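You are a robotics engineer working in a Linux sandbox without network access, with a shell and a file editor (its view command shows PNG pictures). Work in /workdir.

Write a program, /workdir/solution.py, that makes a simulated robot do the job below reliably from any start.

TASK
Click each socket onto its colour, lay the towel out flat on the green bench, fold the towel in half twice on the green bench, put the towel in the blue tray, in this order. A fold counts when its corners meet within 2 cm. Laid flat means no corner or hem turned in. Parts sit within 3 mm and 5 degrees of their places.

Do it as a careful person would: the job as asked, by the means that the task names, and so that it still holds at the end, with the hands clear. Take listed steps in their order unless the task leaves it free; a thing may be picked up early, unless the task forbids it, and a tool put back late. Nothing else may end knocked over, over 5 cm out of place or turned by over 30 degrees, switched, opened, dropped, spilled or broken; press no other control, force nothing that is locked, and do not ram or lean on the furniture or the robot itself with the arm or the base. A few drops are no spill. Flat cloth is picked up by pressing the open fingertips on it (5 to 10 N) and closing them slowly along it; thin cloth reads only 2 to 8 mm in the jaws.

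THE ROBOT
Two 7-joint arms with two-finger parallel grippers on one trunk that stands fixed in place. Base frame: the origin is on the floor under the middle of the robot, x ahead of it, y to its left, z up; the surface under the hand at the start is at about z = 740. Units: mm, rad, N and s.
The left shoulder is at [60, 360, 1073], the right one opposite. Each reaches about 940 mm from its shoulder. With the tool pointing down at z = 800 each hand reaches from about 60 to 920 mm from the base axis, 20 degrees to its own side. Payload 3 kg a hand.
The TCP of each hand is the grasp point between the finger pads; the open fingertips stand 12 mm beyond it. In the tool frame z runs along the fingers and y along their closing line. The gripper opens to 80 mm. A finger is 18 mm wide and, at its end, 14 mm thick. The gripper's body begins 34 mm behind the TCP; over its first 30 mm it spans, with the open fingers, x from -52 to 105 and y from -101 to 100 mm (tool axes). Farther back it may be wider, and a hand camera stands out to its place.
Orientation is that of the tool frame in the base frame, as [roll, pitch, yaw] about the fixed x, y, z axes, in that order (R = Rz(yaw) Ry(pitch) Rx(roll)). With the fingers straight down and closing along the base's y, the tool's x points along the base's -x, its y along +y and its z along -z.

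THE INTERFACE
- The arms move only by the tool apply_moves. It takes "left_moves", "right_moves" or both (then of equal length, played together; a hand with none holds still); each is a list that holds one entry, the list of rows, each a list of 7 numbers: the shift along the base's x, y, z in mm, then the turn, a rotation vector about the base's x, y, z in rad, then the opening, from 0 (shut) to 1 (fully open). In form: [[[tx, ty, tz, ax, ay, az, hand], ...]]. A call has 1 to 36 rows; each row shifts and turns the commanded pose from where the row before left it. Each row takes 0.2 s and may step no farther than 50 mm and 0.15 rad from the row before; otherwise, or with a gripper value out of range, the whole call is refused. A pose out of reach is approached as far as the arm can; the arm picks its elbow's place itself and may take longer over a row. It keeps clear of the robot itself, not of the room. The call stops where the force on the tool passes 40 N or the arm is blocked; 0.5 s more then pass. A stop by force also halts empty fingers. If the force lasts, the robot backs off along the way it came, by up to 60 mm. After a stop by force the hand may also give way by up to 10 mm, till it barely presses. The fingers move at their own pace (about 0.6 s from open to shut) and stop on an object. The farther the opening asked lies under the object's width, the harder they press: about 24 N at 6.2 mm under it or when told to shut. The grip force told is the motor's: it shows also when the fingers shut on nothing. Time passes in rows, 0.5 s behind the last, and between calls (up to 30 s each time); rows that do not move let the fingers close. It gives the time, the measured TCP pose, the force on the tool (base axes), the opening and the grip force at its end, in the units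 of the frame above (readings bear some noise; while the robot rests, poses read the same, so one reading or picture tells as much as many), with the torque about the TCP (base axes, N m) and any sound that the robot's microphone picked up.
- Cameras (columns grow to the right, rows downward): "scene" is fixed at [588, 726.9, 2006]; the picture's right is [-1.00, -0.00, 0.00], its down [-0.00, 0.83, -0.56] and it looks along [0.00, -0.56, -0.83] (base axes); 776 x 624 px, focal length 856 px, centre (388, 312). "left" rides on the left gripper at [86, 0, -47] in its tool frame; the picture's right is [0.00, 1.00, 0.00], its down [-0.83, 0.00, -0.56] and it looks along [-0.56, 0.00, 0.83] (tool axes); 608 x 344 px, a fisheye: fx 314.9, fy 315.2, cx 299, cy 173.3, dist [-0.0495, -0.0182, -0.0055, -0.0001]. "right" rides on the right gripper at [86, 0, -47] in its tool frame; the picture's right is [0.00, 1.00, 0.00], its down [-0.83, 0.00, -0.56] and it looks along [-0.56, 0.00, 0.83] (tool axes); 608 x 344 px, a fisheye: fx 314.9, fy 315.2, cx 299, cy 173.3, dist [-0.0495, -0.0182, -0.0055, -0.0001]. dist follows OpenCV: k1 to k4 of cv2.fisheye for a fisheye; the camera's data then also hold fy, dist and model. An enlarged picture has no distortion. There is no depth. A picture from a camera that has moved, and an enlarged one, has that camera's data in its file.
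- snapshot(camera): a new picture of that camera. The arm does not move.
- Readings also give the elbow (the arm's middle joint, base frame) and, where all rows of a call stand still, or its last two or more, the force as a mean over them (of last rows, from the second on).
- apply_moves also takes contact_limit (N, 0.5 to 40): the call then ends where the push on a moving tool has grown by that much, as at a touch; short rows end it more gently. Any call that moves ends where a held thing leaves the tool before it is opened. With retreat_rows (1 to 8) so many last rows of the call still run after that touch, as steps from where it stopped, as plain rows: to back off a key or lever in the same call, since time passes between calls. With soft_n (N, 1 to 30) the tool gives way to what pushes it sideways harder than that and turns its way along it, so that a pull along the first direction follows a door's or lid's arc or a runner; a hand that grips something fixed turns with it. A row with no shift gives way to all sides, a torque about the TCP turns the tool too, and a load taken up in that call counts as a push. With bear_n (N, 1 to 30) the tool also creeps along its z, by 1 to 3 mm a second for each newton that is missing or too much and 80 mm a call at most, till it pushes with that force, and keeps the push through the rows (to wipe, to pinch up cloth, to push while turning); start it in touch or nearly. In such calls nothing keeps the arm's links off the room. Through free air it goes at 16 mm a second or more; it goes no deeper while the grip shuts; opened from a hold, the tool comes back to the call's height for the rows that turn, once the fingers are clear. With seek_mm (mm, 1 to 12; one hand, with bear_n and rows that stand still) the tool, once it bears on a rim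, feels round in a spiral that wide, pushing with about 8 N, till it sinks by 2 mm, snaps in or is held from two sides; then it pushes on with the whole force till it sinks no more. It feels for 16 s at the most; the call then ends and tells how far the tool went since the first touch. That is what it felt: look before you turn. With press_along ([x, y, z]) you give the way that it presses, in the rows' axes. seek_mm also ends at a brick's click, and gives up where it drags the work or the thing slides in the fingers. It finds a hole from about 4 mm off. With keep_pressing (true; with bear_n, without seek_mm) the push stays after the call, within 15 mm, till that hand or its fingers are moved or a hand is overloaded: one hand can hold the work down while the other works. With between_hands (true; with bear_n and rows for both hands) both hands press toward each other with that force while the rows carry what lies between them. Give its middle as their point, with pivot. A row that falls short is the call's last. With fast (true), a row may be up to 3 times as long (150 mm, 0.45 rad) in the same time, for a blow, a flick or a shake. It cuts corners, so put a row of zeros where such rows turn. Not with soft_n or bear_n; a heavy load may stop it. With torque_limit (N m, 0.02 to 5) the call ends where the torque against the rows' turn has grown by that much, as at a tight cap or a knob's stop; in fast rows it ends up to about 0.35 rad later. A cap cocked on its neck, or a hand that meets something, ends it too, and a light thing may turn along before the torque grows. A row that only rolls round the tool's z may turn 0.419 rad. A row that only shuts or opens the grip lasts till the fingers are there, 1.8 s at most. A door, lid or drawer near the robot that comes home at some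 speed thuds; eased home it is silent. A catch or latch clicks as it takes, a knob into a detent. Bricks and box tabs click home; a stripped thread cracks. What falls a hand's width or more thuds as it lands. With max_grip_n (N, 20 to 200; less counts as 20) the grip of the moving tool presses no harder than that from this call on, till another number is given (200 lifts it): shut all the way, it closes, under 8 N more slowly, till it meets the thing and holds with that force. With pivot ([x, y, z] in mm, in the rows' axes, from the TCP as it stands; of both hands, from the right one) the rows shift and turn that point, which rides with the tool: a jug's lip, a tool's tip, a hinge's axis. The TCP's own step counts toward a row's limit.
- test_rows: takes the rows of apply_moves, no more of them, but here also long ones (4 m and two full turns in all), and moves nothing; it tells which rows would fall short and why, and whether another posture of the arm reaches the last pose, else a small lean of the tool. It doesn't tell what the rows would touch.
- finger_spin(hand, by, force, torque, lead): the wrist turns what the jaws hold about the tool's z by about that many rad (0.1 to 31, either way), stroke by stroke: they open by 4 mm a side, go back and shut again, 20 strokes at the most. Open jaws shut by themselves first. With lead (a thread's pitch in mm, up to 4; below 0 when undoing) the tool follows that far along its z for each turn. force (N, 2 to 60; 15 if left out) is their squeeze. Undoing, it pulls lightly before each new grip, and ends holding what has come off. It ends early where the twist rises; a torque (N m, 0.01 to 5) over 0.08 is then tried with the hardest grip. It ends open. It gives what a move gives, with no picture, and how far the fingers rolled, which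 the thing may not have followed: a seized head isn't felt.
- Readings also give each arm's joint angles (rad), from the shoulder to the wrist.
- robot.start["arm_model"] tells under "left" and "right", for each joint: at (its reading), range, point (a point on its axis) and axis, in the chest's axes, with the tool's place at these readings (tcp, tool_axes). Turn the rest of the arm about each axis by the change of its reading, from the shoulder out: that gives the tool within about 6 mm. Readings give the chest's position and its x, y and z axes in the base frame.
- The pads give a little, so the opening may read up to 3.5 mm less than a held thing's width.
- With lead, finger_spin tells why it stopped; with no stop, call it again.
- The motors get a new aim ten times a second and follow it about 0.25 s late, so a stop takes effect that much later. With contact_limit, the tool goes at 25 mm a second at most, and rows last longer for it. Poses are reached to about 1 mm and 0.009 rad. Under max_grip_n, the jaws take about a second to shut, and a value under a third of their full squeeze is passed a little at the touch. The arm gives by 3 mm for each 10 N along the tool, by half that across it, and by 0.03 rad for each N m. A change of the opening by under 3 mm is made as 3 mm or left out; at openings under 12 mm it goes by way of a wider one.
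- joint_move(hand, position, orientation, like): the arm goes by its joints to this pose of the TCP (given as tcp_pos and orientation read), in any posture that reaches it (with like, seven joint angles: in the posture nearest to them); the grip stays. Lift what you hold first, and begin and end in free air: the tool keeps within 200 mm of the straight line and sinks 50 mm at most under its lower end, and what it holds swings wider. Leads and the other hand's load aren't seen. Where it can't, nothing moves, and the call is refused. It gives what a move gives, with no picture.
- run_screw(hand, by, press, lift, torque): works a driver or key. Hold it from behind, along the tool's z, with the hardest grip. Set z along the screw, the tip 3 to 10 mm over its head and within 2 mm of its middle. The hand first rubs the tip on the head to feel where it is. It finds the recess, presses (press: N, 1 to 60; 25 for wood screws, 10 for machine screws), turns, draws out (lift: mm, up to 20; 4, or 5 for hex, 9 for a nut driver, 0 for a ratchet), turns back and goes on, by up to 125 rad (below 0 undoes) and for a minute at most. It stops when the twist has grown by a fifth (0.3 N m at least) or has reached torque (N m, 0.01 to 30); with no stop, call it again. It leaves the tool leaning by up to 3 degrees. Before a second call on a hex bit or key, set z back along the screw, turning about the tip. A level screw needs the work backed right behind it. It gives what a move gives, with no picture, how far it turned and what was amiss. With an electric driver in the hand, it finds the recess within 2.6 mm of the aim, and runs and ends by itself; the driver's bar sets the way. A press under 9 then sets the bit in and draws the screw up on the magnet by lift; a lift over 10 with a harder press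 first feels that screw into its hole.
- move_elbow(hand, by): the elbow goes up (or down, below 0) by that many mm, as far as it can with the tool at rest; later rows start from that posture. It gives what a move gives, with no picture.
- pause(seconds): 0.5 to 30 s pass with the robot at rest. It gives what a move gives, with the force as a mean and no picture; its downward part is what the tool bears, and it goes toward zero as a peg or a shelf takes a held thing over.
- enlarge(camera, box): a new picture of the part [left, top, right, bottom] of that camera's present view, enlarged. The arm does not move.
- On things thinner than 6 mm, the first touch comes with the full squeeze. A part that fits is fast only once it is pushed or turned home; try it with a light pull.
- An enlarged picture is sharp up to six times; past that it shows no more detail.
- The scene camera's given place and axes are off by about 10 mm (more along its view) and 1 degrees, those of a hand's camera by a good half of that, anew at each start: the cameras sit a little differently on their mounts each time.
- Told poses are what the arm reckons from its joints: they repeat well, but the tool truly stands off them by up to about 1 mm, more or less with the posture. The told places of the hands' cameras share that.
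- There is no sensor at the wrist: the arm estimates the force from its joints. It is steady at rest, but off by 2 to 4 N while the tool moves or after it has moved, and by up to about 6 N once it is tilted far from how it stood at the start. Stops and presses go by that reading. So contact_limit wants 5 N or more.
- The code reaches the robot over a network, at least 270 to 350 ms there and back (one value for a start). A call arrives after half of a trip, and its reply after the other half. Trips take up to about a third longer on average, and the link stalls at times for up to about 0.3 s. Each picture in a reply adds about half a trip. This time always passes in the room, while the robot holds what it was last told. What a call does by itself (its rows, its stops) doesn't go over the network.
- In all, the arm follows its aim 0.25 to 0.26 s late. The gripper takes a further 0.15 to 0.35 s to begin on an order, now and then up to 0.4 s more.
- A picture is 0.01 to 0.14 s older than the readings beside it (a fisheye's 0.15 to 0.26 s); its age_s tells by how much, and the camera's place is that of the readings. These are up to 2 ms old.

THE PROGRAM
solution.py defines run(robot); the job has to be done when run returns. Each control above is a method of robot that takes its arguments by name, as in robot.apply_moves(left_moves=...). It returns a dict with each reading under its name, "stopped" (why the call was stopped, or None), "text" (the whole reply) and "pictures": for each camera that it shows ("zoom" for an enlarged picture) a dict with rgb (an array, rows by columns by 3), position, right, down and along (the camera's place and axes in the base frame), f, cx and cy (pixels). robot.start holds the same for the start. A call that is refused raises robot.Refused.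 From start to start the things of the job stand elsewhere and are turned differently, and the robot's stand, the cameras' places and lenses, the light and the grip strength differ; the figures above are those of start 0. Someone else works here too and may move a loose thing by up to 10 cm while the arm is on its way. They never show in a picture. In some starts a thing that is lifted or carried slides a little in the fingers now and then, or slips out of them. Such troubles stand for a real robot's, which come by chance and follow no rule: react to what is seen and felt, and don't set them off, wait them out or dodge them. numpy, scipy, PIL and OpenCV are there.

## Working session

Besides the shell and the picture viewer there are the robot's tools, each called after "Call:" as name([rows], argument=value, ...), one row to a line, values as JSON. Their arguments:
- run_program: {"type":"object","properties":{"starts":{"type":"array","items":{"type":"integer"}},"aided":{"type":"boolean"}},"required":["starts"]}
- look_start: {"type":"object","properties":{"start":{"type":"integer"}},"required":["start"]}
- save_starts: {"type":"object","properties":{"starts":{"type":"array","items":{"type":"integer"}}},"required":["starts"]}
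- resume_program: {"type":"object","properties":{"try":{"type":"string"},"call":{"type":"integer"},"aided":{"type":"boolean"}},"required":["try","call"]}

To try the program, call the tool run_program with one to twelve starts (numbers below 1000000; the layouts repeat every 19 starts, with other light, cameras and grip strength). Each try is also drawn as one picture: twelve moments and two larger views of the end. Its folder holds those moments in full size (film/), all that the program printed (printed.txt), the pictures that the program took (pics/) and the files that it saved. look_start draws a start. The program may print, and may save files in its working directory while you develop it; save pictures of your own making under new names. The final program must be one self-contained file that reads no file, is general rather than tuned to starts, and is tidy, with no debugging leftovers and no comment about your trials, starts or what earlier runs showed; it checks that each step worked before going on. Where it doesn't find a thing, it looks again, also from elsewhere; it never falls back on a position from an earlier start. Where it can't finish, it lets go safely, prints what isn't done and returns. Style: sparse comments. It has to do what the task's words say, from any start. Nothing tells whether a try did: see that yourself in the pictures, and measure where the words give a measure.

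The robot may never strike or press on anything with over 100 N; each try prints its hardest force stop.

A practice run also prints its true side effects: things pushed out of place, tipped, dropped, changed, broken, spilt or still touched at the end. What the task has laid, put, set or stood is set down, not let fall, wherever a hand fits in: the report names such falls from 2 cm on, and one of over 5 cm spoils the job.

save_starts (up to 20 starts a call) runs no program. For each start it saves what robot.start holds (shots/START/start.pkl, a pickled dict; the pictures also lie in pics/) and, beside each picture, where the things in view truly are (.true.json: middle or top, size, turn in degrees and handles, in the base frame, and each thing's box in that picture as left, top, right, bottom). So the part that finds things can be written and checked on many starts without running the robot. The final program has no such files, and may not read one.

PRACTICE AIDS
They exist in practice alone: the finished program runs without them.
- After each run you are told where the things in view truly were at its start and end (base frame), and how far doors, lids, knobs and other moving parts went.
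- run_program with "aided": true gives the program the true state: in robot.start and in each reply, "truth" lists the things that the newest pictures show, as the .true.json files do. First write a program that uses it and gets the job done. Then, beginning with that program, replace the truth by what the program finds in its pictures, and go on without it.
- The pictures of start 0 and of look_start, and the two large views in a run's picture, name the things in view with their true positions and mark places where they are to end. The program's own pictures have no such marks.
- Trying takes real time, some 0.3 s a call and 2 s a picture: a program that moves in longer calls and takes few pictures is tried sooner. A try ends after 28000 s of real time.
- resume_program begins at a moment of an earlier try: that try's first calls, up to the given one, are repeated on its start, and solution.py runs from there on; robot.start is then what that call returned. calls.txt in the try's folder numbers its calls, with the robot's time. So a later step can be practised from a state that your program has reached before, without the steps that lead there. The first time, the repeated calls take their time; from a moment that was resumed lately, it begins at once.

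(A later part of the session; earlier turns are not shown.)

Call:
run_program(starts=[477,481,482,483,485,486,488,489,490,492,494,497], aided=true)

```text
start 477: the program ran to its end; ended at 1251 s after 590 calls; force stops 0; side effects: towel tray was pushed out of place; picture: runs/099_start477/film.png
truly, at the start (base frame, mm): socket rail middle [572.0, 67.0, 762.0], turned -97.0 degrees; banded socket middle [508.0, 158.0, 768.0], turned -169.0 degrees; banded socket middle [553.0, 248.0, 768.0], turned 40.0 degrees; banded socket middle [368.0, 245.0, 768.0], turned -154.0 degrees; banded socket middle [513.0, 226.0, 768.0], turned 58.0 degrees; banded socket middle [472.0, 163.0, 768.0], turned -65.0 degrees; banded socket middle [306.0, 188.0, 768.0], turned -114.0 degrees; banded socket middle [423.0, 286.0, 753.0], turned -1.0 degrees; banded socket middle [363.0, 138.0, 768.0], turned 154.0 degrees; towel middle [466.0, -168.0, 760.0], its own corners [[490.0, -194.0, 741.0], [544.0, -96.0, 750.0], [424.0, -86.0, 741.0], [405.0, -312.0, 769.0]], 28% lying open; green bench top [670.0, -160.0, 740.0], turned -90.0 degrees; towel tray top [447.0, -416.0, 744.0], turned -91.0 degrees; socket board middle [469.0, 166.0, 746.0], turned -91.0 degrees; blue tray middle [447.0, -416.0, 755.0], turned -91.0 degrees
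truly, at the end (base frame, mm): socket rail middle [573.0, 63.0, 761.0], turned -96.0 degrees; banded socket middle [430.0, 72.0, 782.0], turned -165.0 degrees; banded socket middle [466.0, 69.0, 781.0], turned 56.0 degrees; banded socket middle [504.0, 65.0, 780.0], turned -168.0 degrees; banded socket middle [541.0, 62.0, 779.0], turned 65.0 degrees; banded socket middle [581.0, 58.0, 779.0], turned -52.0 degrees; banded socket middle [623.0, 54.0, 778.0], turned -104.0 degrees; banded socket middle [666.0, 49.0, 777.0], turned 38.0 degrees; banded socket middle [713.0, 45.0, 776.0], turned 154.0 degrees; towel middle [488.0, -209.0, 744.0], its own corners [[510.0, -88.0, 741.0], [517.0, -88.0, 741.0], [526.0, -92.0, 741.0], [513.0, -90.0, 748.0]], 27% lying open; green bench top [670.0, -160.0, 740.0], turned -90.0 degrees; towel tray top [559.0, -619.0, 744.0], turned -90.0 degrees; blue tray middle [559.0, -619.0, 755.0], turned -90.0 degrees

start 481: the program ran to its end; ended at 722 s after 377 calls; force stops 0; side effects: none; picture: runs/099_start481/film.png
truly, at the start (base frame, mm): socket rail middle [539.0, 119.0, 760.0], turned 92.0 degrees; banded socket middle [453.0, 232.0, 768.0], turned -76.0 degrees; banded socket middle [642.0, 242.0, 768.0], turned -127.0 degrees; banded socket middle [362.0, 258.0, 768.0], turned -24.0 degrees; banded socket middle [535.0, 288.0, 768.0], turned -90.0 degrees; banded socket middle [594.0, 240.0, 768.0], turned -142.0 degrees; banded socket middle [412.0, 258.0, 768.0], turned 71.0 degrees; banded socket middle [542.0, 236.0, 768.0], turned 123.0 degrees; banded socket middle [665.0, 353.0, 754.0], turned -168.0 degrees; towel middle [516.0, -120.0, 760.0], its own corners [[540.0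, -144.0, 741.0], [595.0, -45.0, 749.0], [485.0, -46.0, 741.0], [437.0, -253.0, 742.0]], 27% lying open; green bench top [720.0, -110.0, 740.0], turned -90.0 degrees; towel tray top [485.0, -439.0, 744.0], turned -94.0 degrees; socket board middle [515.0, 220.0, 746.0], turned -90.0 degrees
truly, at the end (base frame, mm): socket rail middle [540.0, 115.0, 759.0], turned 90.0 degrees; banded socket middle [684.0, 108.0, 777.0], turned -59.0 degrees; banded socket middle [647.0, 109.0, 776.0], turned -111.0 degrees; banded socket middle [610.0, 109.0, 776.0], turned -8.0 degrees; banded socket middle [573.0, 109.0, 776.0], turned -73.0 degrees; banded socket middle [532.0, 109.0, 777.0], turned -127.0 degrees; banded socket middle [490.0, 109.0, 776.0], turned 86.0 degrees; banded socket middle [446.0, 109.0, 776.0], turned 140.0 degrees; banded socket middle [399.0, 109.0, 776.0], turned -149.0 degrees; towel middle [476.0, -459.0, 748.0], its own corners [[539.0, -349.0, 746.0], [539.0, -351.0, 748.0], [544.0, -357.0, 756.0], [553.0, -363.0, 745.0]], 26% lying open; green bench top [720.0, -110.0, 740.0], turned -90.0 degrees; towel tray top [486.0, -441.0, 744.0], turned -94.0 degrees; blue tray middle [486.0, -441.0, 755.0], turned -94.0 degrees

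start 482: the program ran to its end; ended at 1257 s after 748 calls; force stops 0; side effects: none; picture: runs/099_start482/film.png
truly, at the start (base frame, mm): socket rail middle [557.0, 156.0, 763.0], turned -97.0 degrees; banded socket middle [556.0, 210.0, 768.0], turned 107.0 degrees; banded socket middle [682.0, 209.0, 768.0], turned -20.0 degrees; banded socket middle [636.0, 276.0, 768.0], turned 40.0 degrees; banded socket middle [676.0, 288.0, 768.0], turned -67.0 degrees; banded socket middle [722.0, 249.0, 768.0], turned -139.0 degrees; banded socket middle [627.0, 209.0, 768.0], turned -10.0 degrees; banded socket middle [399.0, 252.0, 768.0], turned -150.0 degrees; banded socket middle [548.0, 289.0, 768.0], turned 127.0 degrees; towel middle [534.0, -50.0, 761.0], its own corners [[547.0, -87.0, 741.0], [635.0, -7.0, 742.0], [557.0, 22.0, 741.0], [451.0, -161.0, 743.0]], 21% lying open; green bench top [770.0, -110.0, 740.0], turned -90.0 degrees; towel tray top [578.0, -475.0, 744.0], turned -117.0 degrees; socket board middle [564.0, 214.0, 746.0], turned -97.0 degrees; blue tray middle [578.0, -475.0, 755.0], turned -117.0 degrees
truly, at the end (base frame, mm): socket rail middle [557.0, 155.0, 763.0], turned -97.0 degrees; banded socket middle [556.0, 210.0, 768.0], turned 107.0 degrees; banded socket middle [451.0, 168.0, 782.0], turned -12.0 degrees; banded socket middle [557.0, 211.0, 800.0], turned 56.0 degrees; banded socket middle [525.0, 159.0, 782.0], turned -57.0 degrees; banded socket middle [565.0, 154.0, 782.0], turned -129.0 degrees; banded socket middle [563.0, 238.0, 768.0], turned -19.0 degrees; banded socket middle [651.0, 143.0, 782.0], turned -141.0 degrees; banded socket middle [697.0, 138.0, 782.0], turned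 136.0 degrees; towel middle [534.0, -50.0, 761.0], its own corners [[547.0, -87.0, 741.0], [635.0, -7.0, 742.0], [557.0, 22.0, 741.0], [451.0, -161.0, 743.0]], 21% lying open; green bench top [770.0, -110.0, 740.0], turned -90.0 degrees; towel tray top [578.0, -475.0, 744.0], turned -117.0 degrees; socket board middle [565.0, 214.0, 746.0], turned -97.0 degrees; blue tray middle [578.0, -475.0, 755.0], turned -117.0 degrees

start 483: the program ran to its end; ended at 710 s after 376 calls; force stops 0; side effects: none; picture: runs/099_start483/film.png
truly, at the start (base frame, mm): socket rail middle [530.0, 171.0, 763.0], turned -86.0 degrees; banded socket middle [655.0, 311.0, 768.0], turned -67.0 degrees; banded socket middle [584.0, 243.0, 768.0], turned -169.0 degrees; banded socket middle [455.0, 341.0, 749.0], turned 173.0 degrees; banded socket middle [523.0, 310.0, 768.0], turned 80.0 degrees; banded socket middle [414.0, 241.0, 768.0], turned -178.0 degrees; banded socket middle [468.0, 244.0, 768.0], turned -106.0 degrees; banded socket middle [537.0, 247.0, 768.0], turned -105.0 degrees; banded socket middle [364.0, 229.0, 768.0], turned 33.0 degrees; towel middle [508.0, -52.0, 761.0], its own corners [[525.0, -86.0, 741.0], [611.0, -30.0, 751.0], [531.0, 43.0, 741.0], [410.0, -160.0, 741.0]], 25% lying open; green bench top [720.0, -110.0, 740.0], turned -90.0 degrees; towel tray top [496.0, -450.0, 744.0], turned -96.0 degrees; socket board middle [526.0, 228.0, 746.0], turned -86.0 degrees; blue tray middle [496.0, -450.0, 755.0], turned -96.0 degrees
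truly, at the end (base frame, mm): socket rail middle [531.0, 170.0, 763.0], turned -86.0 degrees; banded socket middle [389.0, 161.0, 782.0], turned -47.0 degrees; banded socket middle [424.0, 163.0, 782.0], turned -149.0 degrees; banded socket middle [461.0, 166.0, 782.0], turned 5.0 degrees; banded socket middle [499.0, 168.0, 782.0], turned 93.0 degrees; banded socket middle [539.0, 171.0, 782.0], turned -159.0 degrees; banded socket middle [581.0, 174.0, 782.0], turned -86.0 degrees; banded socket middle [625.0, 177.0, 782.0], turned -84.0 degrees; banded socket middle [672.0, 180.0, 782.0], turned 55.0 degrees; towel middle [482.0, -440.0, 749.0], its own corners [[543.0, -336.0, 747.0], [544.0, -336.0, 752.0], [548.0, -339.0, 754.0], [558.0, -334.0, 745.0]], 25% lying open; green bench top [720.0, -110.0, 740.0], turned -90.0 degrees; towel tray top [490.0, -448.0, 744.0], turned -96.0 degrees; blue tray middle [490.0, -448.0, 755.0], turned -96.0 degrees

start 485: the program ran to its end; ended at 848 s after 419 calls; force stops 0; side effects: none; picture: runs/099_start485/film.png
truly, at the start (base frame, mm): socket rail middle [585.0, 119.0, 762.0], turned 104.0 degrees; banded socket middle [357.0, 291.0, 768.0], turned -106.0 degrees; banded socket middle [535.0, 331.0, 748.0], turned 3.0 degrees; banded socket middle [334.0, 171.0, 768.0], turned 68.0 degrees; banded socket middle [480.0, 212.0, 768.0], turned 19.0 degrees; banded socket middle [460.0, 274.0, 768.0], turned -36.0 degrees; banded socket middle [376.0, 211.0, 768.0], turned 78.0 degrees; banded socket middle [518.0, 234.0, 768.0], turned -88.0 degrees; banded socket middle [397.0, 279.0, 768.0], turned -88.0 degrees; towel middle [466.0, -118.0, 761.0], its own corners [[490.0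, -144.0, 741.0], [544.0, -45.0, 749.0], [430.0, -41.0, 741.0], [397.0, -253.0, 758.0]], 28% lying open; green bench top [670.0, -110.0, 740.0], turned -90.0 degrees; towel tray top [431.0, -357.0, 744.0], turned -87.0 degrees; socket board middle [458.0, 212.0, 746.0], turned -88.0 degrees; blue tray middle [431.0, -357.0, 755.0], turned -87.0 degrees
truly, at the end (base frame, mm): socket rail middle [586.0, 115.0, 760.0], turned 92.0 degrees; banded socket middle [730.0, 112.0, 778.0], turned -85.0 degrees; banded socket middle [694.0, 111.0, 777.0], turned -174.0 degrees; banded socket middle [657.0, 110.0, 778.0], turned 89.0 degrees; banded socket middle [619.0, 109.0, 777.0], turned 38.0 degrees; banded socket middle [579.0, 108.0, 777.0], turned -16.0 degrees; banded socket middle [537.0, 106.0, 777.0], turned 97.0 degrees; banded socket middle [493.0, 105.0, 778.0], turned -69.0 degrees; banded socket middle [446.0, 104.0, 777.0], turned -70.0 degrees; towel middle [426.0, -374.0, 749.0], its own corners [[491.0, -271.0, 749.0], [491.0, -267.0, 747.0], [498.0, -269.0, 746.0], [501.0, -272.0, 745.0]], 26% lying open; green bench top [670.0, -110.0, 740.0], turned -90.0 degrees; towel tray top [430.0, -354.0, 744.0], turned -88.0 degrees; blue tray middle [430.0, -354.0, 755.0], turned -88.0 degrees

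start 486: the program ran to its end; ended at 727 s after 383 calls; force stops 0; side effects: none; picture: runs/099_start486/film.png
truly, at the start (base frame, mm): socket rail middle [587.0, 112.0, 763.0], turned -95.0 degrees; banded socket middle [359.0, 159.0, 768.0], turned 157.0 degrees; banded socket middle [582.0, 246.0, 768.0], turned -52.0 degrees; banded socket middle [602.0, 299.0, 749.0], turned 2.0 degrees; banded socket middle [670.0, 240.0, 768.0], turned 39.0 degrees; banded socket middle [437.0, 179.0, 768.0], turned -89.0 degrees; banded socket middle [383.0, 92.0, 768.0], turned 4.0 degrees; banded socket middle [522.0, 301.0, 753.0], turned 1.0 degrees; banded socket middle [422.0, 245.0, 768.0], turned 36.0 degrees; towel middle [523.0, -182.0, 760.0], its own corners [[551.0, -214.0, 741.0], [598.0, -88.0, 745.0], [502.0, -104.0, 741.0], [431.0, -320.0, 743.0]], 31% lying open; green bench top [720.0, -160.0, 740.0], turned -90.0 degrees; towel tray top [461.0, -510.0, 744.0], turned -89.0 degrees; socket board middle [525.0, 172.0, 746.0], turned -87.0 degrees
truly, at the end (base frame, mm): socket rail middle [588.0, 112.0, 763.0], turned -95.0 degrees; banded socket middle [446.0, 124.0, 782.0], turned 166.0 degrees; banded socket middle [482.0, 121.0, 782.0], turned -40.0 degrees; banded socket middle [519.0, 118.0, 782.0], turned 116.0 degrees; banded socket middle [556.0, 115.0, 782.0], turned 51.0 degrees; banded socket middle [596.0, 111.0, 782.0], turned -41.0 degrees; banded socket middle [638.0, 108.0, 782.0], turned 12.0 degrees; banded socket middle [682.0, 104.0, 782.0], turned 26.0 degrees; banded socket middle [729.0, 100.0, 782.0], turned 35.0 degrees; towel middle [452.0, -508.0, 748.0], its own corners [[514.0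, -400.0, 748.0], [516.0, -402.0, 752.0], [520.0, -400.0, 745.0], [516.0, -398.0, 746.0]], 26% lying open; green bench top [720.0, -160.0, 740.0], turned -90.0 degrees; towel tray top [459.0, -509.0, 744.0], turned -89.0 degrees; blue tray middle [459.0, -509.0, 755.0], turned -89.0 degrees

start 488: the program ran to its end; ended at 837 s after 499 calls; force stops 0; side effects: none; picture: runs/099_start488/film.png
truly, at the start (base frame, mm): socket rail middle [567.0, 266.0, 763.0], turned -88.0 degrees; banded socket middle [473.0, 329.0, 768.0], turned -43.0 degrees; banded socket middle [581.0, 314.0, 768.0], turned -178.0 degrees; banded socket middle [732.0, 361.0, 768.0], turned -90.0 degrees; banded socket middle [666.0, 349.0, 768.0], turned 136.0 degrees; banded socket middle [591.0, 442.0, 750.0], turned -162.0 degrees; banded socket middle [548.0, 406.0, 768.0], turned 83.0 degrees; banded socket middle [673.0, 404.0, 768.0], turned -176.0 degrees; banded socket middle [487.0, 454.0, 754.0], turned -169.0 degrees; towel middle [610.0, -13.0, 761.0], its own corners [[638.0, -50.0, 741.0], [716.0, 42.0, 744.0], [564.0, 52.0, 741.0], [540.0, -131.0, 741.0]], 26% lying open; green bench top [770.0, -10.0, 740.0], turned -90.0 degrees; towel tray top [568.0, -329.0, 744.0], turned -104.0 degrees; socket board middle [565.0, 324.0, 746.0], turned -88.0 degrees; blue tray middle [568.0, -329.0, 755.0], turned -104.0 degrees
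truly, at the end (base frame, mm): socket rail middle [568.0, 266.0, 763.0], turned -88.0 degrees; banded socket middle [425.0, 261.0, 782.0], turned -22.0 degrees; banded socket middle [461.0, 263.0, 782.0], turned -104.0 degrees; banded socket middle [498.0, 264.0, 782.0], turned -71.0 degrees; banded socket middle [536.0, 265.0, 782.0], turned 164.0 degrees; banded socket middle [591.0, 442.0, 750.0], turned -162.0 degrees; banded socket middle [618.0, 268.0, 782.0], turned 103.0 degrees; banded socket middle [662.0, 270.0, 782.0], turned -157.0 degrees; banded socket middle [709.0, 271.0, 782.0], turned -177.0 degrees; towel middle [610.0, -13.0, 761.0], its own corners [[638.0, -50.0, 741.0], [716.0, 42.0, 744.0], [564.0, 52.0, 741.0], [540.0, -131.0, 741.0]], 26% lying open; green bench top [770.0, -10.0, 740.0], turned -90.0 degrees; towel tray top [568.0, -329.0, 744.0], turned -104.0 degrees; blue tray middle [568.0, -329.0, 755.0], turned -104.0 degrees; socket board middle [565.0, 324.0, 746.0], turned -88.0 degrees
Not done: the sockets (sockets not clicked on: green) and the towel.

start 489: the program ran to its end; ended at 822 s after 405 calls; force stops 1, the hardest at 40 N; side effects: none; picture: runs/099_start489/film.png
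truly, at the start (base frame, mm): socket rail middle [480.0, 125.0, 763.0], turned -90.0 degrees; banded socket middle [557.0, 181.0, 768.0], turned -86.0 degrees; banded socket middle [536.0, 243.0, 768.0], turned 33.0 degrees; banded socket middle [326.0, 215.0, 768.0], turned 79.0 degrees; banded socket middle [420.0, 232.0, 768.0], turned 112.0 degrees; banded socket middle [619.0, 204.0, 768.0], turned -90.0 degrees; banded socket middle [483.0, 207.0, 768.0], turned -166.0 degrees; banded socket middle [622.0, 255.0, 768.0], turned -24.0 degrees; banded socket middle [375.0, 197.0, 768.0], turned -107.0 degrees; towel middle [420.0, -138.0, 760.0], its own corners [[458.0, -166.0, 741.0], [490.0, -46.0, 741.0], [372.0, -78.0, 751.0], [394.0, -301.0, 741.0]], 31% lying open; green bench top [670.0, -160.0, 740.0], turned -90.0 degrees; towel tray top [475.0, -482.0, 744.0], turned -86.0 degrees; socket board middle [479.0, 183.0, 746.0], turned -90.0 degrees; blue tray middle [475.0, -482.0, 755.0], turned -86.0 degrees
truly, at the end (base frame, mm): socket rail middle [481.0, 125.0, 763.0], turned -90.0 degrees; banded socket middle [338.0, 124.0, 782.0], turned -73.0 degrees; banded socket middle [374.0, 124.0, 782.0], turned 49.0 degrees; banded socket middle [411.0, 124.0, 782.0], turned 95.0 degrees; banded socket middle [449.0, 124.0, 782.0], turned 128.0 degrees; banded socket middle [489.0, 125.0, 782.0], turned -73.0 degrees; banded socket middle [531.0, 125.0, 782.0], turned -150.0 degrees; banded socket middle [575.0, 125.0, 782.0], turned -8.0 degrees; banded socket middle [622.0, 125.0, 782.0], turned -90.0 degrees; towel middle [475.0, -500.0, 749.0], its own corners [[535.0, -393.0, 749.0], [533.0, -389.0, 747.0], [536.0, -390.0, 747.0], [541.0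, -391.0, 745.0]], 26% lying open; green bench top [670.0, -160.0, 740.0], turned -90.0 degrees; towel tray top [479.0, -481.0, 744.0], turned -86.0 degrees; blue tray middle [479.0, -481.0, 755.0], turned -86.0 degrees

start 490: the program ran to its end; ended at 788 s after 396 calls; force stops 0; side effects: none; picture: runs/099_start490/film.png
truly, at the start (base frame, mm): socket rail middle [510.0, 170.0, 763.0], turned -88.0 degrees; banded socket middle [435.0, 252.0, 768.0], turned 125.0 degrees; banded socket middle [565.0, 310.0, 768.0], turned -26.0 degrees; banded socket middle [656.0, 300.0, 768.0], turned 79.0 degrees; banded socket middle [500.0, 230.0, 768.0], turned -178.0 degrees; banded socket middle [604.0, 309.0, 768.0], turned 171.0 degrees; banded socket middle [383.0, 235.0, 768.0], turned 156.0 degrees; banded socket middle [571.0, 231.0, 768.0], turned -100.0 degrees; banded socket middle [380.0, 283.0, 768.0], turned 177.0 degrees; towel middle [521.0, -100.0, 762.0], its own corners [[556.0, -117.0, 741.0], [562.0, 12.0, 753.0], [452.0, -23.0, 741.0], [521.0, -249.0, 743.0]], 25% lying open; green bench top [720.0, -110.0, 740.0], turned -90.0 degrees; towel tray top [551.0, -476.0, 744.0], turned -97.0 degrees; socket board middle [508.0, 228.0, 746.0], turned -88.0 degrees
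truly, at the end (base frame, mm): socket rail middle [511.0, 170.0, 763.0], turned -88.0 degrees; banded socket middle [368.0, 166.0, 782.0], turned 144.0 degrees; banded socket middle [404.0, 167.0, 782.0], turned -10.0 degrees; banded socket middle [441.0, 168.0, 782.0], turned 98.0 degrees; banded socket middle [479.0, 169.0, 782.0], turned -152.0 degrees; banded socket middle [519.0, 170.0, 782.0], turned -170.0 degrees; banded socket middle [561.0, 171.0, 782.0], turned 175.0 degrees; banded socket middle [605.0, 173.0, 782.0], turned -56.0 degrees; banded socket middle [652.0, 174.0, 782.0], turned -156.0 degrees; towel middle [548.0, -500.0, 748.0], its own corners [[637.0, -411.0, 749.0], [634.0, -410.0, 748.0], [634.0, -411.0, 747.0], [637.0, -411.0, 745.0]], 25% lying open; green bench top [720.0, -110.0, 740.0], turned -90.0 degrees; towel tray top [553.0, -477.0, 744.0], turned -98.0 degrees; blue tray middle [553.0, -477.0, 755.0], turned -98.0 degrees

start 492: the program ran to its end; ended at 748 s after 385 calls; force stops 0; side effects: none; picture: runs/099_start492/film.png
truly, at the start (base frame, mm): socket rail middle [504.0, 252.0, 763.0], turned -92.0 degrees; banded socket middle [517.0, 322.0, 768.0], turned -40.0 degrees; banded socket middle [434.0, 360.0, 768.0], turned 19.0 degrees; banded socket middle [396.0, 328.0, 768.0], turned -27.0 degrees; banded socket middle [389.0, 387.0, 768.0], turned 73.0 degrees; banded socket middle [478.0, 347.0, 768.0], turned 81.0 degrees; banded socket middle [436.0, 312.0, 768.0], turned 86.0 degrees; banded socket middle [613.0, 440.0, 753.0], turned 163.0 degrees; banded socket middle [348.0, 394.0, 768.0], turned 88.0 degrees; towel middle [555.0, -10.0, 761.0], its own corners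 [[595.0, -40.0, 741.0], [623.0, 81.0, 742.0], [509.0, 64.0, 741.0], [540.0, -153.0, 741.0]], 25% lying open; green bench top [720.0, -10.0, 740.0], turned -90.0 degrees; towel tray top [560.0, -373.0, 744.0], turned -80.0 degrees; socket board middle [507.0, 310.0, 746.0], turned -92.0 degrees; blue tray middle [560.0, -373.0, 755.0], turned -80.0 degrees
truly, at the end (base frame, mm): socket rail middle [505.0, 252.0, 763.0], turned -92.0 degrees; banded socket middle [362.0, 258.0, 782.0], turned -24.0 degrees; banded socket middle [398.0, 256.0, 782.0], turned 32.0 degrees; banded socket middle [435.0, 255.0, 782.0], turned -14.0 degrees; banded socket middle [473.0, 253.0, 782.0], turned 88.0 degrees; banded socket middle [513.0, 252.0, 782.0], turned 96.0 degrees; banded socket middle [555.0, 250.0, 782.0], turned 135.0 degrees; banded socket middle [599.0, 248.0, 782.0], turned -90.0 degrees; banded socket middle [646.0, 246.0, 782.0], turned 103.0 degrees; towel middle [547.0, -372.0, 750.0], its own corners [[593.0, -260.0, 748.0], [596.0, -265.0, 751.0], [595.0, -252.0, 745.0], [591.0, -258.0, 747.0]], 25% lying open; green bench top [720.0, -10.0, 740.0], turned -90.0 degrees; towel tray top [559.0, -372.0, 744.0], turned -80.0 degrees; blue tray middle [559.0, -372.0, 755.0], turned -80.0 degrees; socket board middle [507.0, 310.0, 746.0], turned -92.0 degrees

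start 494: the program ran to its end; ended at 777 s after 485 calls; force stops 0; side effects: none; picture: runs/099_start494/film.png
truly, at the start (base frame, mm): socket rail middle [511.0, 109.0, 763.0], turned 93.0 degrees; banded socket middle [442.0, 174.0, 768.0], turned 19.0 degrees; banded socket middle [523.0, 249.0, 768.0], turned -172.0 degrees; banded socket middle [349.0, 233.0, 768.0], turned 80.0 degrees; banded socket middle [554.0, 168.0, 768.0], turned 155.0 degrees; banded socket middle [617.0, 246.0, 768.0], turned 58.0 degrees; banded socket middle [310.0, 221.0, 768.0], turned -10.0 degrees; banded socket middle [373.0, 178.0, 768.0], turned -160.0 degrees; banded socket middle [299.0, 295.0, 754.0], turned -175.0 degrees; towel middle [445.0, -216.0, 759.0], its own corners [[482.0, -239.0, 741.0], [529.0, -127.0, 743.0], [366.0, -178.0, 741.0], [393.0, -355.0, 748.0]], 29% lying open; green bench top [670.0, -160.0, 740.0], turned -90.0 degrees; towel tray top [487.0, -468.0, 744.0], turned -84.0 degrees; socket board middle [467.0, 175.0, 746.0], turned -90.0 degrees; blue tray middle [487.0, -468.0, 755.0], turned -84.0 degrees
truly, at the end (base frame, mm): socket rail middle [512.0, 109.0, 763.0], turned 93.0 degrees; banded socket middle [655.0, 116.0, 782.0], turned 37.0 degrees; banded socket middle [619.0, 115.0, 782.0], turned -161.0 degrees; banded socket middle [582.0, 113.0, 782.0], turned 100.0 degrees; banded socket middle [544.0, 111.0, 782.0], turned -160.0 degrees; banded socket middle [504.0, 109.0, 782.0], turned 78.0 degrees; banded socket middle [462.0, 107.0, 782.0], turned 10.0 degrees; banded socket middle [418.0, 105.0, 782.0], turned -140.0 degrees; banded socket middle [484.0, 187.0, 768.0], turned 156.0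 degrees; towel middle [445.0, -216.0, 759.0], its own corners [[482.0, -239.0, 741.0], [529.0, -127.0, 743.0], [366.0, -178.0, 741.0], [393.0, -355.0, 748.0]], 29% lying open; green bench top [670.0, -160.0, 740.0], turned -90.0 degrees; towel tray top [487.0, -468.0, 744.0], turned -84.0 degrees; blue tray middle [487.0, -468.0, 755.0], turned -84.0 degrees
Not done: the sockets (sockets not clicked on: white) and the towel.

start 497: the program ran to its end; ended at 1251 s after 568 calls; force stops 0; side effects: towel tray was pushed out of place; picture: runs/099_start497/film.png
truly, at the start (base frame, mm): socket rail middle [465.0, 112.0, 763.0], turned -90.0 degrees; banded socket middle [504.0, 254.0, 768.0], turned 75.0 degrees; banded socket middle [570.0, 194.0, 768.0], turned 88.0 degrees; banded socket middle [275.0, 211.0, 749.0], turned 67.0 degrees; banded socket middle [442.0, 228.0, 768.0], turned -1.0 degrees; banded socket middle [480.0, 220.0, 768.0], turned -88.0 degrees; banded socket middle [409.0, 185.0, 768.0], turned -11.0 degrees; banded socket middle [311.0, 254.0, 768.0], turned -117.0 degrees; banded socket middle [373.0, 244.0, 768.0], turned 21.0 degrees; towel middle [434.0, -137.0, 765.0], its own corners [[455.0, -172.0, 741.0], [519.0, -80.0, 745.0], [405.0, -53.0, 741.0], [366.0, -242.0, 741.0]], 21% lying open; green bench top [670.0, -160.0, 740.0], turned -90.0 degrees; towel tray top [505.0, -515.0, 744.0], turned -94.0 degrees; socket board middle [465.0, 170.0, 746.0], turned -90.0 degrees
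truly, at the end (base frame, mm): socket rail middle [466.0, 110.0, 763.0], turned -90.0 degrees; banded socket middle [323.0, 110.0, 782.0], turned 92.0 degrees; banded socket middle [359.0, 110.0, 782.0], turned 106.0 degrees; banded socket middle [396.0, 110.0, 782.0], turned -177.0 degrees; banded socket middle [434.0, 110.0, 782.0], turned 17.0 degrees; banded socket middle [474.0, 110.0, 782.0], turned -88.0 degrees; banded socket middle [517.0, 111.0, 782.0], turned 9.0 degrees; banded socket middle [560.0, 110.0, 782.0], turned -105.0 degrees; banded socket middle [607.0, 110.0, 782.0], turned 38.0 degrees; towel middle [543.0, -156.0, 741.0], its own corners [[367.0, 39.0, 741.0], [674.0, -53.0, 757.0], [725.0, -345.0, 741.0], [354.0, -333.0, 747.0]], 97% lying open; green bench top [670.0, -160.0, 740.0], turned -90.0 degrees; towel tray top [557.0, -565.0, 744.0], turned -90.0 degrees; blue tray middle [557.0, -565.0, 755.0], turned -90.0 degrees
```

```bash
cd /workdir; ls src; wc -l src/*; ls -d runs/099_*; cat dev/build.sh
```

```text
10_head.py
20_view.py
30_rail.py
40_sockets.py
50_arms.py
60_socket_job.py
70_cloth.py
75_tray.py
80_towel_job.py
90_run.py
    90 src/10_head.py
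   170 src/20_view.py
   162 src/30_rail.py
   134 src/40_sockets.py
   210 src/50_arms.py
   486 src/60_socket_job.py
   126 src/70_cloth.py
    88 src/75_tray.py
   619 src/80_towel_job.py
    19 src/90_run.py
  2104 total
runs/099_start477
runs/099_start481
runs/099_start482
runs/099_start483
runs/099_start485
runs/099_start486
runs/099_start488
runs/099_start489
runs/099_start490
runs/099_start492
runs/099_start494
runs/099_start497
#!/bin/bash
# build.sh [experiment.py] -> development build with hooks;  build.sh final -> clean file
cd /workdir
if [ "$1" = final ]; then cat src/[0-9]*.py | grep -v '^ *note(' > solution.py; else cat src/[0-9]*.py $1 dev/hooks.py > solution.py; fi
python3 -c "import ast;ast.parse(open('solution.py').read())" && wc -l solution.py
```

```bash
cd /workdir; python3 dev/br.py '099_start482' | cut -c1-220 | head -120
```

```text
start482 !<the socket is not where it was> !<a hand did not get through: stop> !<the socket is not where it was> !<the fingers met something> !<the socket is not where it was> !<the socket is not where it was> !<the fing
```

```bash
cd /workdir; cat src/10_head.py src/20_view.py src/30_rail.py
```

```text
"""Clicks the sockets onto their rail, then spreads the towel, folds it twice and lays it in the tray.

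Units are mm, rad and N in the robot's base frame.
"""
from itertools import count, islice, permutations, product, zip_longest

import cv2
import numpy as np
from scipy.ndimage import gaussian_filter1d, minimum_filter1d
from scipy.optimize import least_squares
from scipy.spatial.transform import Rotation

HANDS = ("left", "right")
SIDE = {"left": 1, "right": -1}
BENCH = 740.0
GIVE_UP = 3000.0
UP = np.array([0.0, 0.0, 1.0])
DOWN = np.diag([-1.0, 1.0, -1.0])
SQUARE = np.array([[1.0, 1], [-1, 1], [-1, -1], [1, -1]])


class Trouble(Exception):
    """A step did not work out; it may be tried again."""


def other_hand(hand):
    return HANDS[hand == "left"]


def rot(vector):
    return Rotation.from_rotvec(vector).as_matrix()


def rotvec(matrix):
    return Rotation.from_matrix(matrix).as_rotvec()


def tool(yaw=0.0, pitch=0.0):
    """Fingers down, turned by yaw; a positive pitch lifts the camera."""
    return rot([0, 0, yaw]) @ rot([0, pitch, 0]) @ DOWN


def norm(v):
    return float(np.linalg.norm(v))


def unit(v):
    v = np.asarray(v, float)
    return v / (np.linalg.norm(v, axis=-1, keepdims=True) + 1e-12)


def at(xy, z):
    return np.array([xy[0], xy[1], z], float)


def heading(v):
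    return float(np.arctan2(v[1], v[0]))


def way(angle):
    return np.array([np.cos(angle), np.sin(angle)])


def across(v):
    return np.array([-v[1], v[0]])


def wrap(angle):
    return (angle + np.pi) % (2 * np.pi) - np.pi


def frame_along(z, x=(1.0, 0.0, 0.0)):
    """A frame with the given z axis whose x axis is as near to x as can be."""
    z = unit(z)
    y = np.cross(z, x)
    if norm(y) < 1e-6:
        y = np.cross(z, [0, 1.0, 0])
    y = unit(y)
    return np.column_stack([np.cross(y, z), y, z])


def turn_between(a, b):
    """The least turn, as a rotation vector, that takes direction a to direction b."""
    return unit(np.cross(a, b)) * np.arccos(np.clip(a @ b, -1, 1))


def box_corners(low, high):
    return np.array([[x, y, z] for x in (low[0], high[0]) for y in (low[1], high[1]) for z in (low[2], high[2])], float)


# ---------------------------------------------------------------- pictures

COLOURS = ("pink", "red", "orange", "yellow", "green", "blue", "purple", "white")
HUES = ((349, 24, 0.18, 0.72), (3, 12, 0.55, 9), (24, 12, 0.58, 9), (48, 14, 0.55, 9),
        (122, 30, 0.42, 9), (218, 24, 0.35, 9), (272, 32, 0.2, 9))


def ramp(x, low, high):
    return np.clip((x - low) / (high - low), 0, 1)


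def hue_sat_val(rgb):
    hsv = cv2.cvtColor(np.asarray(rgb, np.float32).reshape(-1, 1, 3) / 255, cv2.COLOR_RGB2HSV)
    return np.moveaxis(hsv.reshape(np.shape(rgb)), -1, 0)


def likeness(rgb, colour):
    """How well pixels match one of COLOURS, from 0 to 1."""
    hue, sat, val = hue_sat_val(rgb)
    if COLOURS[colour] == "white":
        return ramp(sat, 0.3, 0.2) * ramp(val, 0.15, 0.3)
    middle, spread, palest, deepest = HUES[colour]
    off = np.abs((hue - middle + 180) % 360 - 180)
    if COLOURS[colour] == "pink":  # warm light brings it close to red, but it stays paler
        deepest = deepest - 0.22 * ramp((hue + 180) % 360 - 180, -9, -3)
    return (ramp(off, spread, spread / 2) * ramp(sat, palest - 0.06, palest + 0.06)
            * ramp(sat, deepest + 0.06, deepest - 0.06) * ramp(val, 0.05, 0.1))


def blur(image, sigma):
    return cv2.GaussianBlur(np.asarray(image, np.float32), (0, 0), sigma)


def disc(radius):
    return cv2.getStructuringElement(cv2.MORPH_ELLIPSE, (2 * int(radius) + 1,) * 2)


def lattice(reach, step):
    line = np.arange(-reach, reach + step / 2, step)
    return np.stack(np.meshgrid(line, line, [0.0]), -1).reshape(-1, 3)


def camera_pose(picture):
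    return np.array(picture["position"], float), np.column_stack([picture["right"], picture["down"], picture["along"]])


class View:
    """A picture without distortion; mount is the camera's error as a shift and a turn in its own axes."""

    def __init__(self, picture, camera, mount):
        self.camera = camera
        self.img = blur(picture["rgb"], 0.8)
        self.told = camera_pose(picture)
        self.f = picture["f"]
        self.centre = np.array([picture["cx"], picture["cy"]]) - 0.5
        self.free = np.ones(self.img.shape[:2], np.float32)
        self.fields = {}
        self.set_mount(mount)

    def set_mount(self, mount):
        p, axes = self.told
        self.p, self.axes = p + axes @ mount[:3], axes @ rot(mount[3:])

    def project(self, points):
        q = (np.asarray(points, float) - self.p) @ self.axes
        return self.centre + self.f * q[..., :2] / np.maximum(q[..., 2:], 1e-3)

    def scale(self, point):
        """Pixels per mm at a point."""
        return self.f / max((point - self.p) @ self.axes[:, 2], 20.0)

    def hide(self, points):
        """Leaves out the part of the picture that a convex thing covers."""
        uv = np.clip(self.project(points), -9999, 9999).astype(np.int32)
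        cv2.fillConvexPoly(self.free, cv2.convexHull(uv), 0)

    def sample(self, uv, image=None):
        image = self.img if image is None else image
        flat = np.clip(uv.reshape(-1, 2), -9, 9999).astype(np.float32)
        grid = np.resize(flat, (-(-len(flat) // 1024), 1024, 2))
        out = cv2.remap(image, grid, None, cv2.INTER_LINEAR)
        return out.reshape((-1,) + image.shape[2:])[:len(flat)].reshape(uv.shape[:-1] + image.shape[2:])

    def sees(self, points):
        return self.sample(self.project(points), self.free)

    def flatten(self, grid, z):
        """The picture laid onto a level plane, and where that plane is in view."""
        uv = self.project(grid.points(z))
        return self.sample(uv), self.sample(uv, self.free)

    def edge_field(self, sigma):
        """The way of the edges at each pixel (as a doubled angle), whatever their contrast."""
        sigma = max(round(2 * sigma) / 2, 0.5)
        if sigma not in self.fields:
            self.fields[sigma] = blur(edge_ways(blur(self.img, 0.3 + sigma / 3)), sigma) * self.free[..., None]
        return self.fields[sigma]


def edge_ways(image):
    gx, gy = (cv2.Sobel(image, cv2.CV_32F, *d, scale=0.125) for d in ((1, 0), (0, 1)))
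    xx, yy, xy = (gx * gx).sum(2), (gy * gy).sum(2), (gx * gy).sum(2)
    return np.dstack([xx - yy, 2 * xy]) / (xx + yy + 12)[..., None]


class Grid:
    """A map of a rectangle of the bench: rows run along x, columns along y."""

    def __init__(self, low, high, cell):
        self.low, self.cell = np.array(low[:2], float), cell
        self.xy = np.stack(np.meshgrid(*(np.arange(a, b, cell) for a, b in zip(low[:2], high[:2])), indexing="ij"), -1)
        self.shape = self.xy.shape[:2]

    def points(self, z):
        return np.dstack([self.xy, np.full(self.shape, z)])

    def pixel(self, xy):
        return ((np.asarray(xy)[..., :2] - self.low) / self.cell)[..., ::-1]

    def place(self, pixel):
        return self.low + np.asarray(pixel, float)[..., ::-1] * self.cell

    def paint(self, outline):
        mask = np.zeros(self.shape, np.uint8)
        cv2.fillPoly(mask, [np.round(self.pixel(outline)).astype(np.int32)], 1)
        return mask > 0

    def peaks(self, score, count, apart):
        score, found = score.copy(), []
        while len(found) < count and score.max() > 0:
            found.append(self.xy[np.unravel_index(score.argmax(), self.shape)])
            score[np.linalg.norm(self.xy - found[-1], axis=2) < apart] = 0
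        return found

    def find_rectangle(self, evidence, half, headings):
        """The middle and heading of the rectangle with the most evidence in it and the least round it."""
        reach = int(np.hypot(*half) / self.cell + 8)
        around = Grid([-reach * self.cell] * 2, [(reach + 0.5) * self.cell] * 2, self.cell)
        best = (-np.inf, None, 0.0)
        for angle in headings:
            out = (np.abs(around.xy @ np.column_stack([way(angle), across(way(angle))])) - half).max(2)
            kernel = np.clip(-out / self.cell, -1, 1) * (out < 15) * np.where(out > -15, 1, 0.2)
            score = cv2.filter2D(np.float32(evidence), -1, np.float32(kernel / np.abs(kernel).sum()), borderType=0)
            if score.max() > best[0]:
                best = (score.max(), self.xy[np.unravel_index(score.argmax(), self.shape)], angle)
        return Rectangle(best[1], best[2], half), best[0]


class Rectangle:
    def __init__(self, middle, angle, half):
        self.middle, self.angle, self.half = np.array(middle, float), angle, np.array(half, float)
        self.axes = np.column_stack([way(angle), across(way(angle))])

    def outline(self, margin=0.0):
        return self.middle + SQUARE * (self.half + margin) @ self.axes.T

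    def rim(self, z):
        corners = self.outline()
        return np.array([at(xy, z) for xy in np.linspace(corners, np.roll(corners, 1, 0), 50).reshape(-1, 2)])

    def outside(self, xy):
        """How far points lie outside; negative within."""
        return (np.abs((np.asarray(xy)[..., :2] - self.middle) @ self.axes) - self.half).max(-1)


def bench_likeness(rgb):
    hue, sat, val = hue_sat_val(rgb)
    return ramp(np.abs(hue - 128), 55, 42) * ramp(sat, 0.12, 0.2) * ramp(val, 0.04, 0.08)


# ---------------------------------------------------------------- the rail

BOARD = BENCH + 12
PAD_LEVEL = BOARD + 14
STUDS = np.array([-143.0, -107, -70, -32, 8, 50, 94, 141])
STUD_HEIGHT = 9.3
PAD = np.array([13.4, 20.0])
RAIL = np.array([165.0, 25.0])


class Rail:
    """The middle of the pads' plane, and axes with x from pink to white."""

    def __init__(self, p, axes):
        self.p, self.axes = p, axes
        self.up = axes[:, 2]

    def moved(self, change):
        return Rail(self.p + change[:3], rot(change[3:6]) @ self.axes)

    def place(self, local):
        return self.p + np.asarray(local) @ self.axes.T

    def seat(self, colour):
        return self.place([STUDS[colour], 0, 0])

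    def outline(self, margin=0.0):
        return self.place(np.c_[SQUARE * (RAIL + margin), np.zeros(4)])[:, :2]

    def hull(self):
        return self.place(box_corners([*-RAIL, -13], [*RAIL, 1]))


def spot_rail(views, grid, headings):
    """The level rail that best matches the row of colours, and how many pads match."""
    maps, seen = 0, 0
    for view in views:
        rgb, free = view.flatten(grid, PAD_LEVEL)
        pads = [likeness(rgb, c) * free for c in range(8)]
        pads[7] *= ramp(rgb.min(2), 120, 170)
        maps, seen = maps + np.array(pads), seen + free
    maps = [blur(m / np.maximum(seen, 1), 7 / grid.cell) for m in maps]
    best = (-1, None, 0)
    for angle in headings:
        score = sum(cv2.warpAffine(m, np.c_[np.eye(2), -s * way(angle)[::-1] / grid.cell], grid.shape[::-1])
                    for m, s in zip(maps, STUDS))
        if score.max() > best[0]:
            best = (score.max(), grid.xy[np.unravel_index(score.argmax(), grid.shape)], angle)
    return Rail(at(best[1], PAD_LEVEL), rot([0, 0, best[2]])), best[0]


def rail_match(views, rails):
    """How well rails match the pictures, from 0 to 1: coloured pads on a black ground."""
    pads = [[s + x, y, 0] for s in STUDS for x, y in SQUARE * (PAD - 2.5)]
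    ground = [[s + x, y, 0] for s in STUDS for x, y in np.r_[SQUARE * (PAD + [2.5, -4]), SQUARE * (PAD + [-4, 2.5])]]
    points = np.array([rail.p for rail in rails])[:, None] + np.array(pads + ground) @ np.array([rail.axes.T for rail in rails])
    total = weight = 0
    for view in views:
        uv = view.project(points)
        rgb, free = view.sample(uv), view.sample(uv, view.free)
        like = np.concatenate([likeness(rgb[:, 4 * c:4 * c + 4], c) * ramp(rgb[:, 4 * c:4 * c + 4].max(2), 30, 130 if c == 7 else 45)
                               for c in range(8)] + [ramp(rgb[:, 32:].max(2), 75, 45)], 1)
        total, weight = total + like * free, weight + free
    return np.sqrt(total[:, :32].sum(1) / (weight[:, :32].sum(1) + 1) * total[:, 32:].sum(1) / (weight[:, 32:].sum(1) + 1))


def match_rail(views, rail, reach, may_tilt):
    """The best match among rails shifted by up to reach; if they may tilt, they also turn, roll and sink."""
    def best(changes):
        rails = [rail.moved(np.array(change, float)) for change in changes]
        return rails[(rail_match(views, rails) - 0.001 * np.linalg.norm(np.array(changes)[:, :3], axis=1)).argmax()]

    for _ in range(3 if may_tilt else 1):
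        rail = best([[*shift, 0, 0, turn] for shift in lattice(reach, reach / 5)
                     for turn in (np.arange(-3, 4) * reach / 800 if may_tilt else [0])])
        if may_tilt:
            level = turn_between(rail.up, UP)
            tilts = [np.zeros(3)] + [level + roll * rail.axes[:, 0] for roll in (0, 0.17, -0.17, 0.3, -0.3)]
            rail = best([[*(shift + z * UP), *tilt] for shift in lattice(2, 2) for z in (0, -3, 3, -7, -12, 12) for tilt in tilts])
        reach = max(reach / 2, 5)
    return rail


def pad_edges():
    """Points on the pads' edges, each with its outward normal."""
    sides = [(n * PAD + t * across(n) * PAD, n) for n in np.array([[1, 0], [0, 1], [-1, 0], [0, -1]])
             for t in np.linspace(-0.85, 0.85, 10)]
    return (np.array([[s + p[0], p[1], 0] for s in STUDS for p, _ in sides]),
            np.array([[n[0], n[1], 0.0] for _ in STUDS for _, n in sides]))


def match_pad_edges(view, rail, reach, alone):
    """Model points with the pixels and normals of the pad edges found within reach (mm) of them.

    An edge that faces the camera shows double, with the pad's side; a view that stands alone leaves it out.
    """
    local, outward = pad_edges()
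    points, outward = rail.place(local), outward @ rail.axes.T
    step = min(0.25, reach / 6)
    steps = np.arange(-reach - 3 * step, reach + 3.1 * step, step)
    along = np.cross(rail.up, outward)
    uv = view.project(points[:, None, None] + steps[:, None, None] * outward[:, None, None]
                      + np.array([-0.8, 0, 0.8])[:, None] * along[:, None, None])
    rgb = view.sample(uv).mean(2)
    vivid = 2 * rgb.max(2) - rgb.min(2)
    fall = blur(vivid[:, :-4] - vivid[:, 4:], 0.01) / step
    top = fall.max(1, keepdims=True)
    near = np.abs(np.arange(fall.shape[1]) - fall.argmax(1)[:, None]) <= 3
    weight = np.maximum(fall - 0.5 * top, 0) * near + 1e-9
    offset = (weight * steps[2:-2]).sum(1) / weight.sum(1)
    good = (top[:, 0] > 50) & (np.abs(offset) < reach) & (view.sample(uv, view.free).min((1, 2)) > 0.99)
    if alone:
        good &= (outward * unit(view.p - points)).sum(1) < 0.3
    found = points + offset[:, None] * outward
    pixel = view.project(found)
    tangent = unit(view.project(found + along) - pixel)
    return local[good], pixel[good], np.stack([-tangent[:, 1], tangent[:, 0]], 1)[good]


def match_pad_middles(view, rail):
    grid = Grid(rail.p - 200, rail.p + 200, 2.0)
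    seen, _ = spot_rail([view], grid, heading(rail.axes[:, 0]) + np.radians(np.arange(-4, 5)))
    local = np.array([[s, 0, 0] for s in STUDS if view.sees(seen.place([s, 0, 0])) > 0.9] * 2).reshape(-1, 3)
    return local, view.project(seen.place(local)), np.repeat(np.eye(2), len(local) // 2, 0)


def solve_rail(views, matches, rail, slack, prior, mounts=None):
    """Moves the rail, and the cameras' mounts if given, till the matched points fit; also gives the misfits in mm."""
    cameras = sorted({view.camera for view in views}) if mounts else []

    def misfits(x):
        moved = rail.moved(x)
        for view in views if mounts else ():
            view.set_mount(x[6 + 6 * cameras.index(view.camera):][:6])
        parts = [((view.project(moved.place(local)) - uv) * normal).sum(1) / view.scale(rail.p)
                 for view, (local, uv, normal) in zip(views, matches)]
        drift = np.r_[moved.p - prior[0].p, rotvec(moved.axes @ prior[0].axes.T)] / prior[1]
        loose = x[6:] / np.tile([6, 6, 6, 0.012, 0.012, 0.012], len(cameras))
        return np.concatenate(parts), np.r_[drift, loose]

    def cost(x):
        data, rest = misfits(x)
        return np.r_[np.sign(data) * np.sqrt(np.log1p((data / slack) ** 2)), rest]

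    x = np.concatenate([np.zeros(6)] + [mounts[c] for c in cameras])
    x = least_squares(cost, x, x_scale=np.tile([1, 1, 1, 0.005, 0.005, 0.005], len(x) // 6), max_nfev=15).x
    for k, camera in enumerate(cameras):
        mounts[camera] = x[6 + 6 * k:][:6]
    return rail.moved(x), misfits(x)[0]


def fit_rail(views, rail, spread, reaches, mounts=None):
    """The rail fitted to its pads' edges, and the number of edge points that agree with it."""
    prior = (rail, np.array(spread))
    if mounts:
        rail, _ = solve_rail(views, [match_pad_middles(v, rail) for v in views], rail, 2.0, prior, mounts)
    for reach in reaches:
        matches = [match_pad_edges(view, rail, reach, len(views) == 1) for view in views]
        rail, misfit = solve_rail(views, matches, rail, max(reach / 3, 0.4), prior, mounts)
    return rail, int((np.abs(misfit) < 0.5).sum())
```

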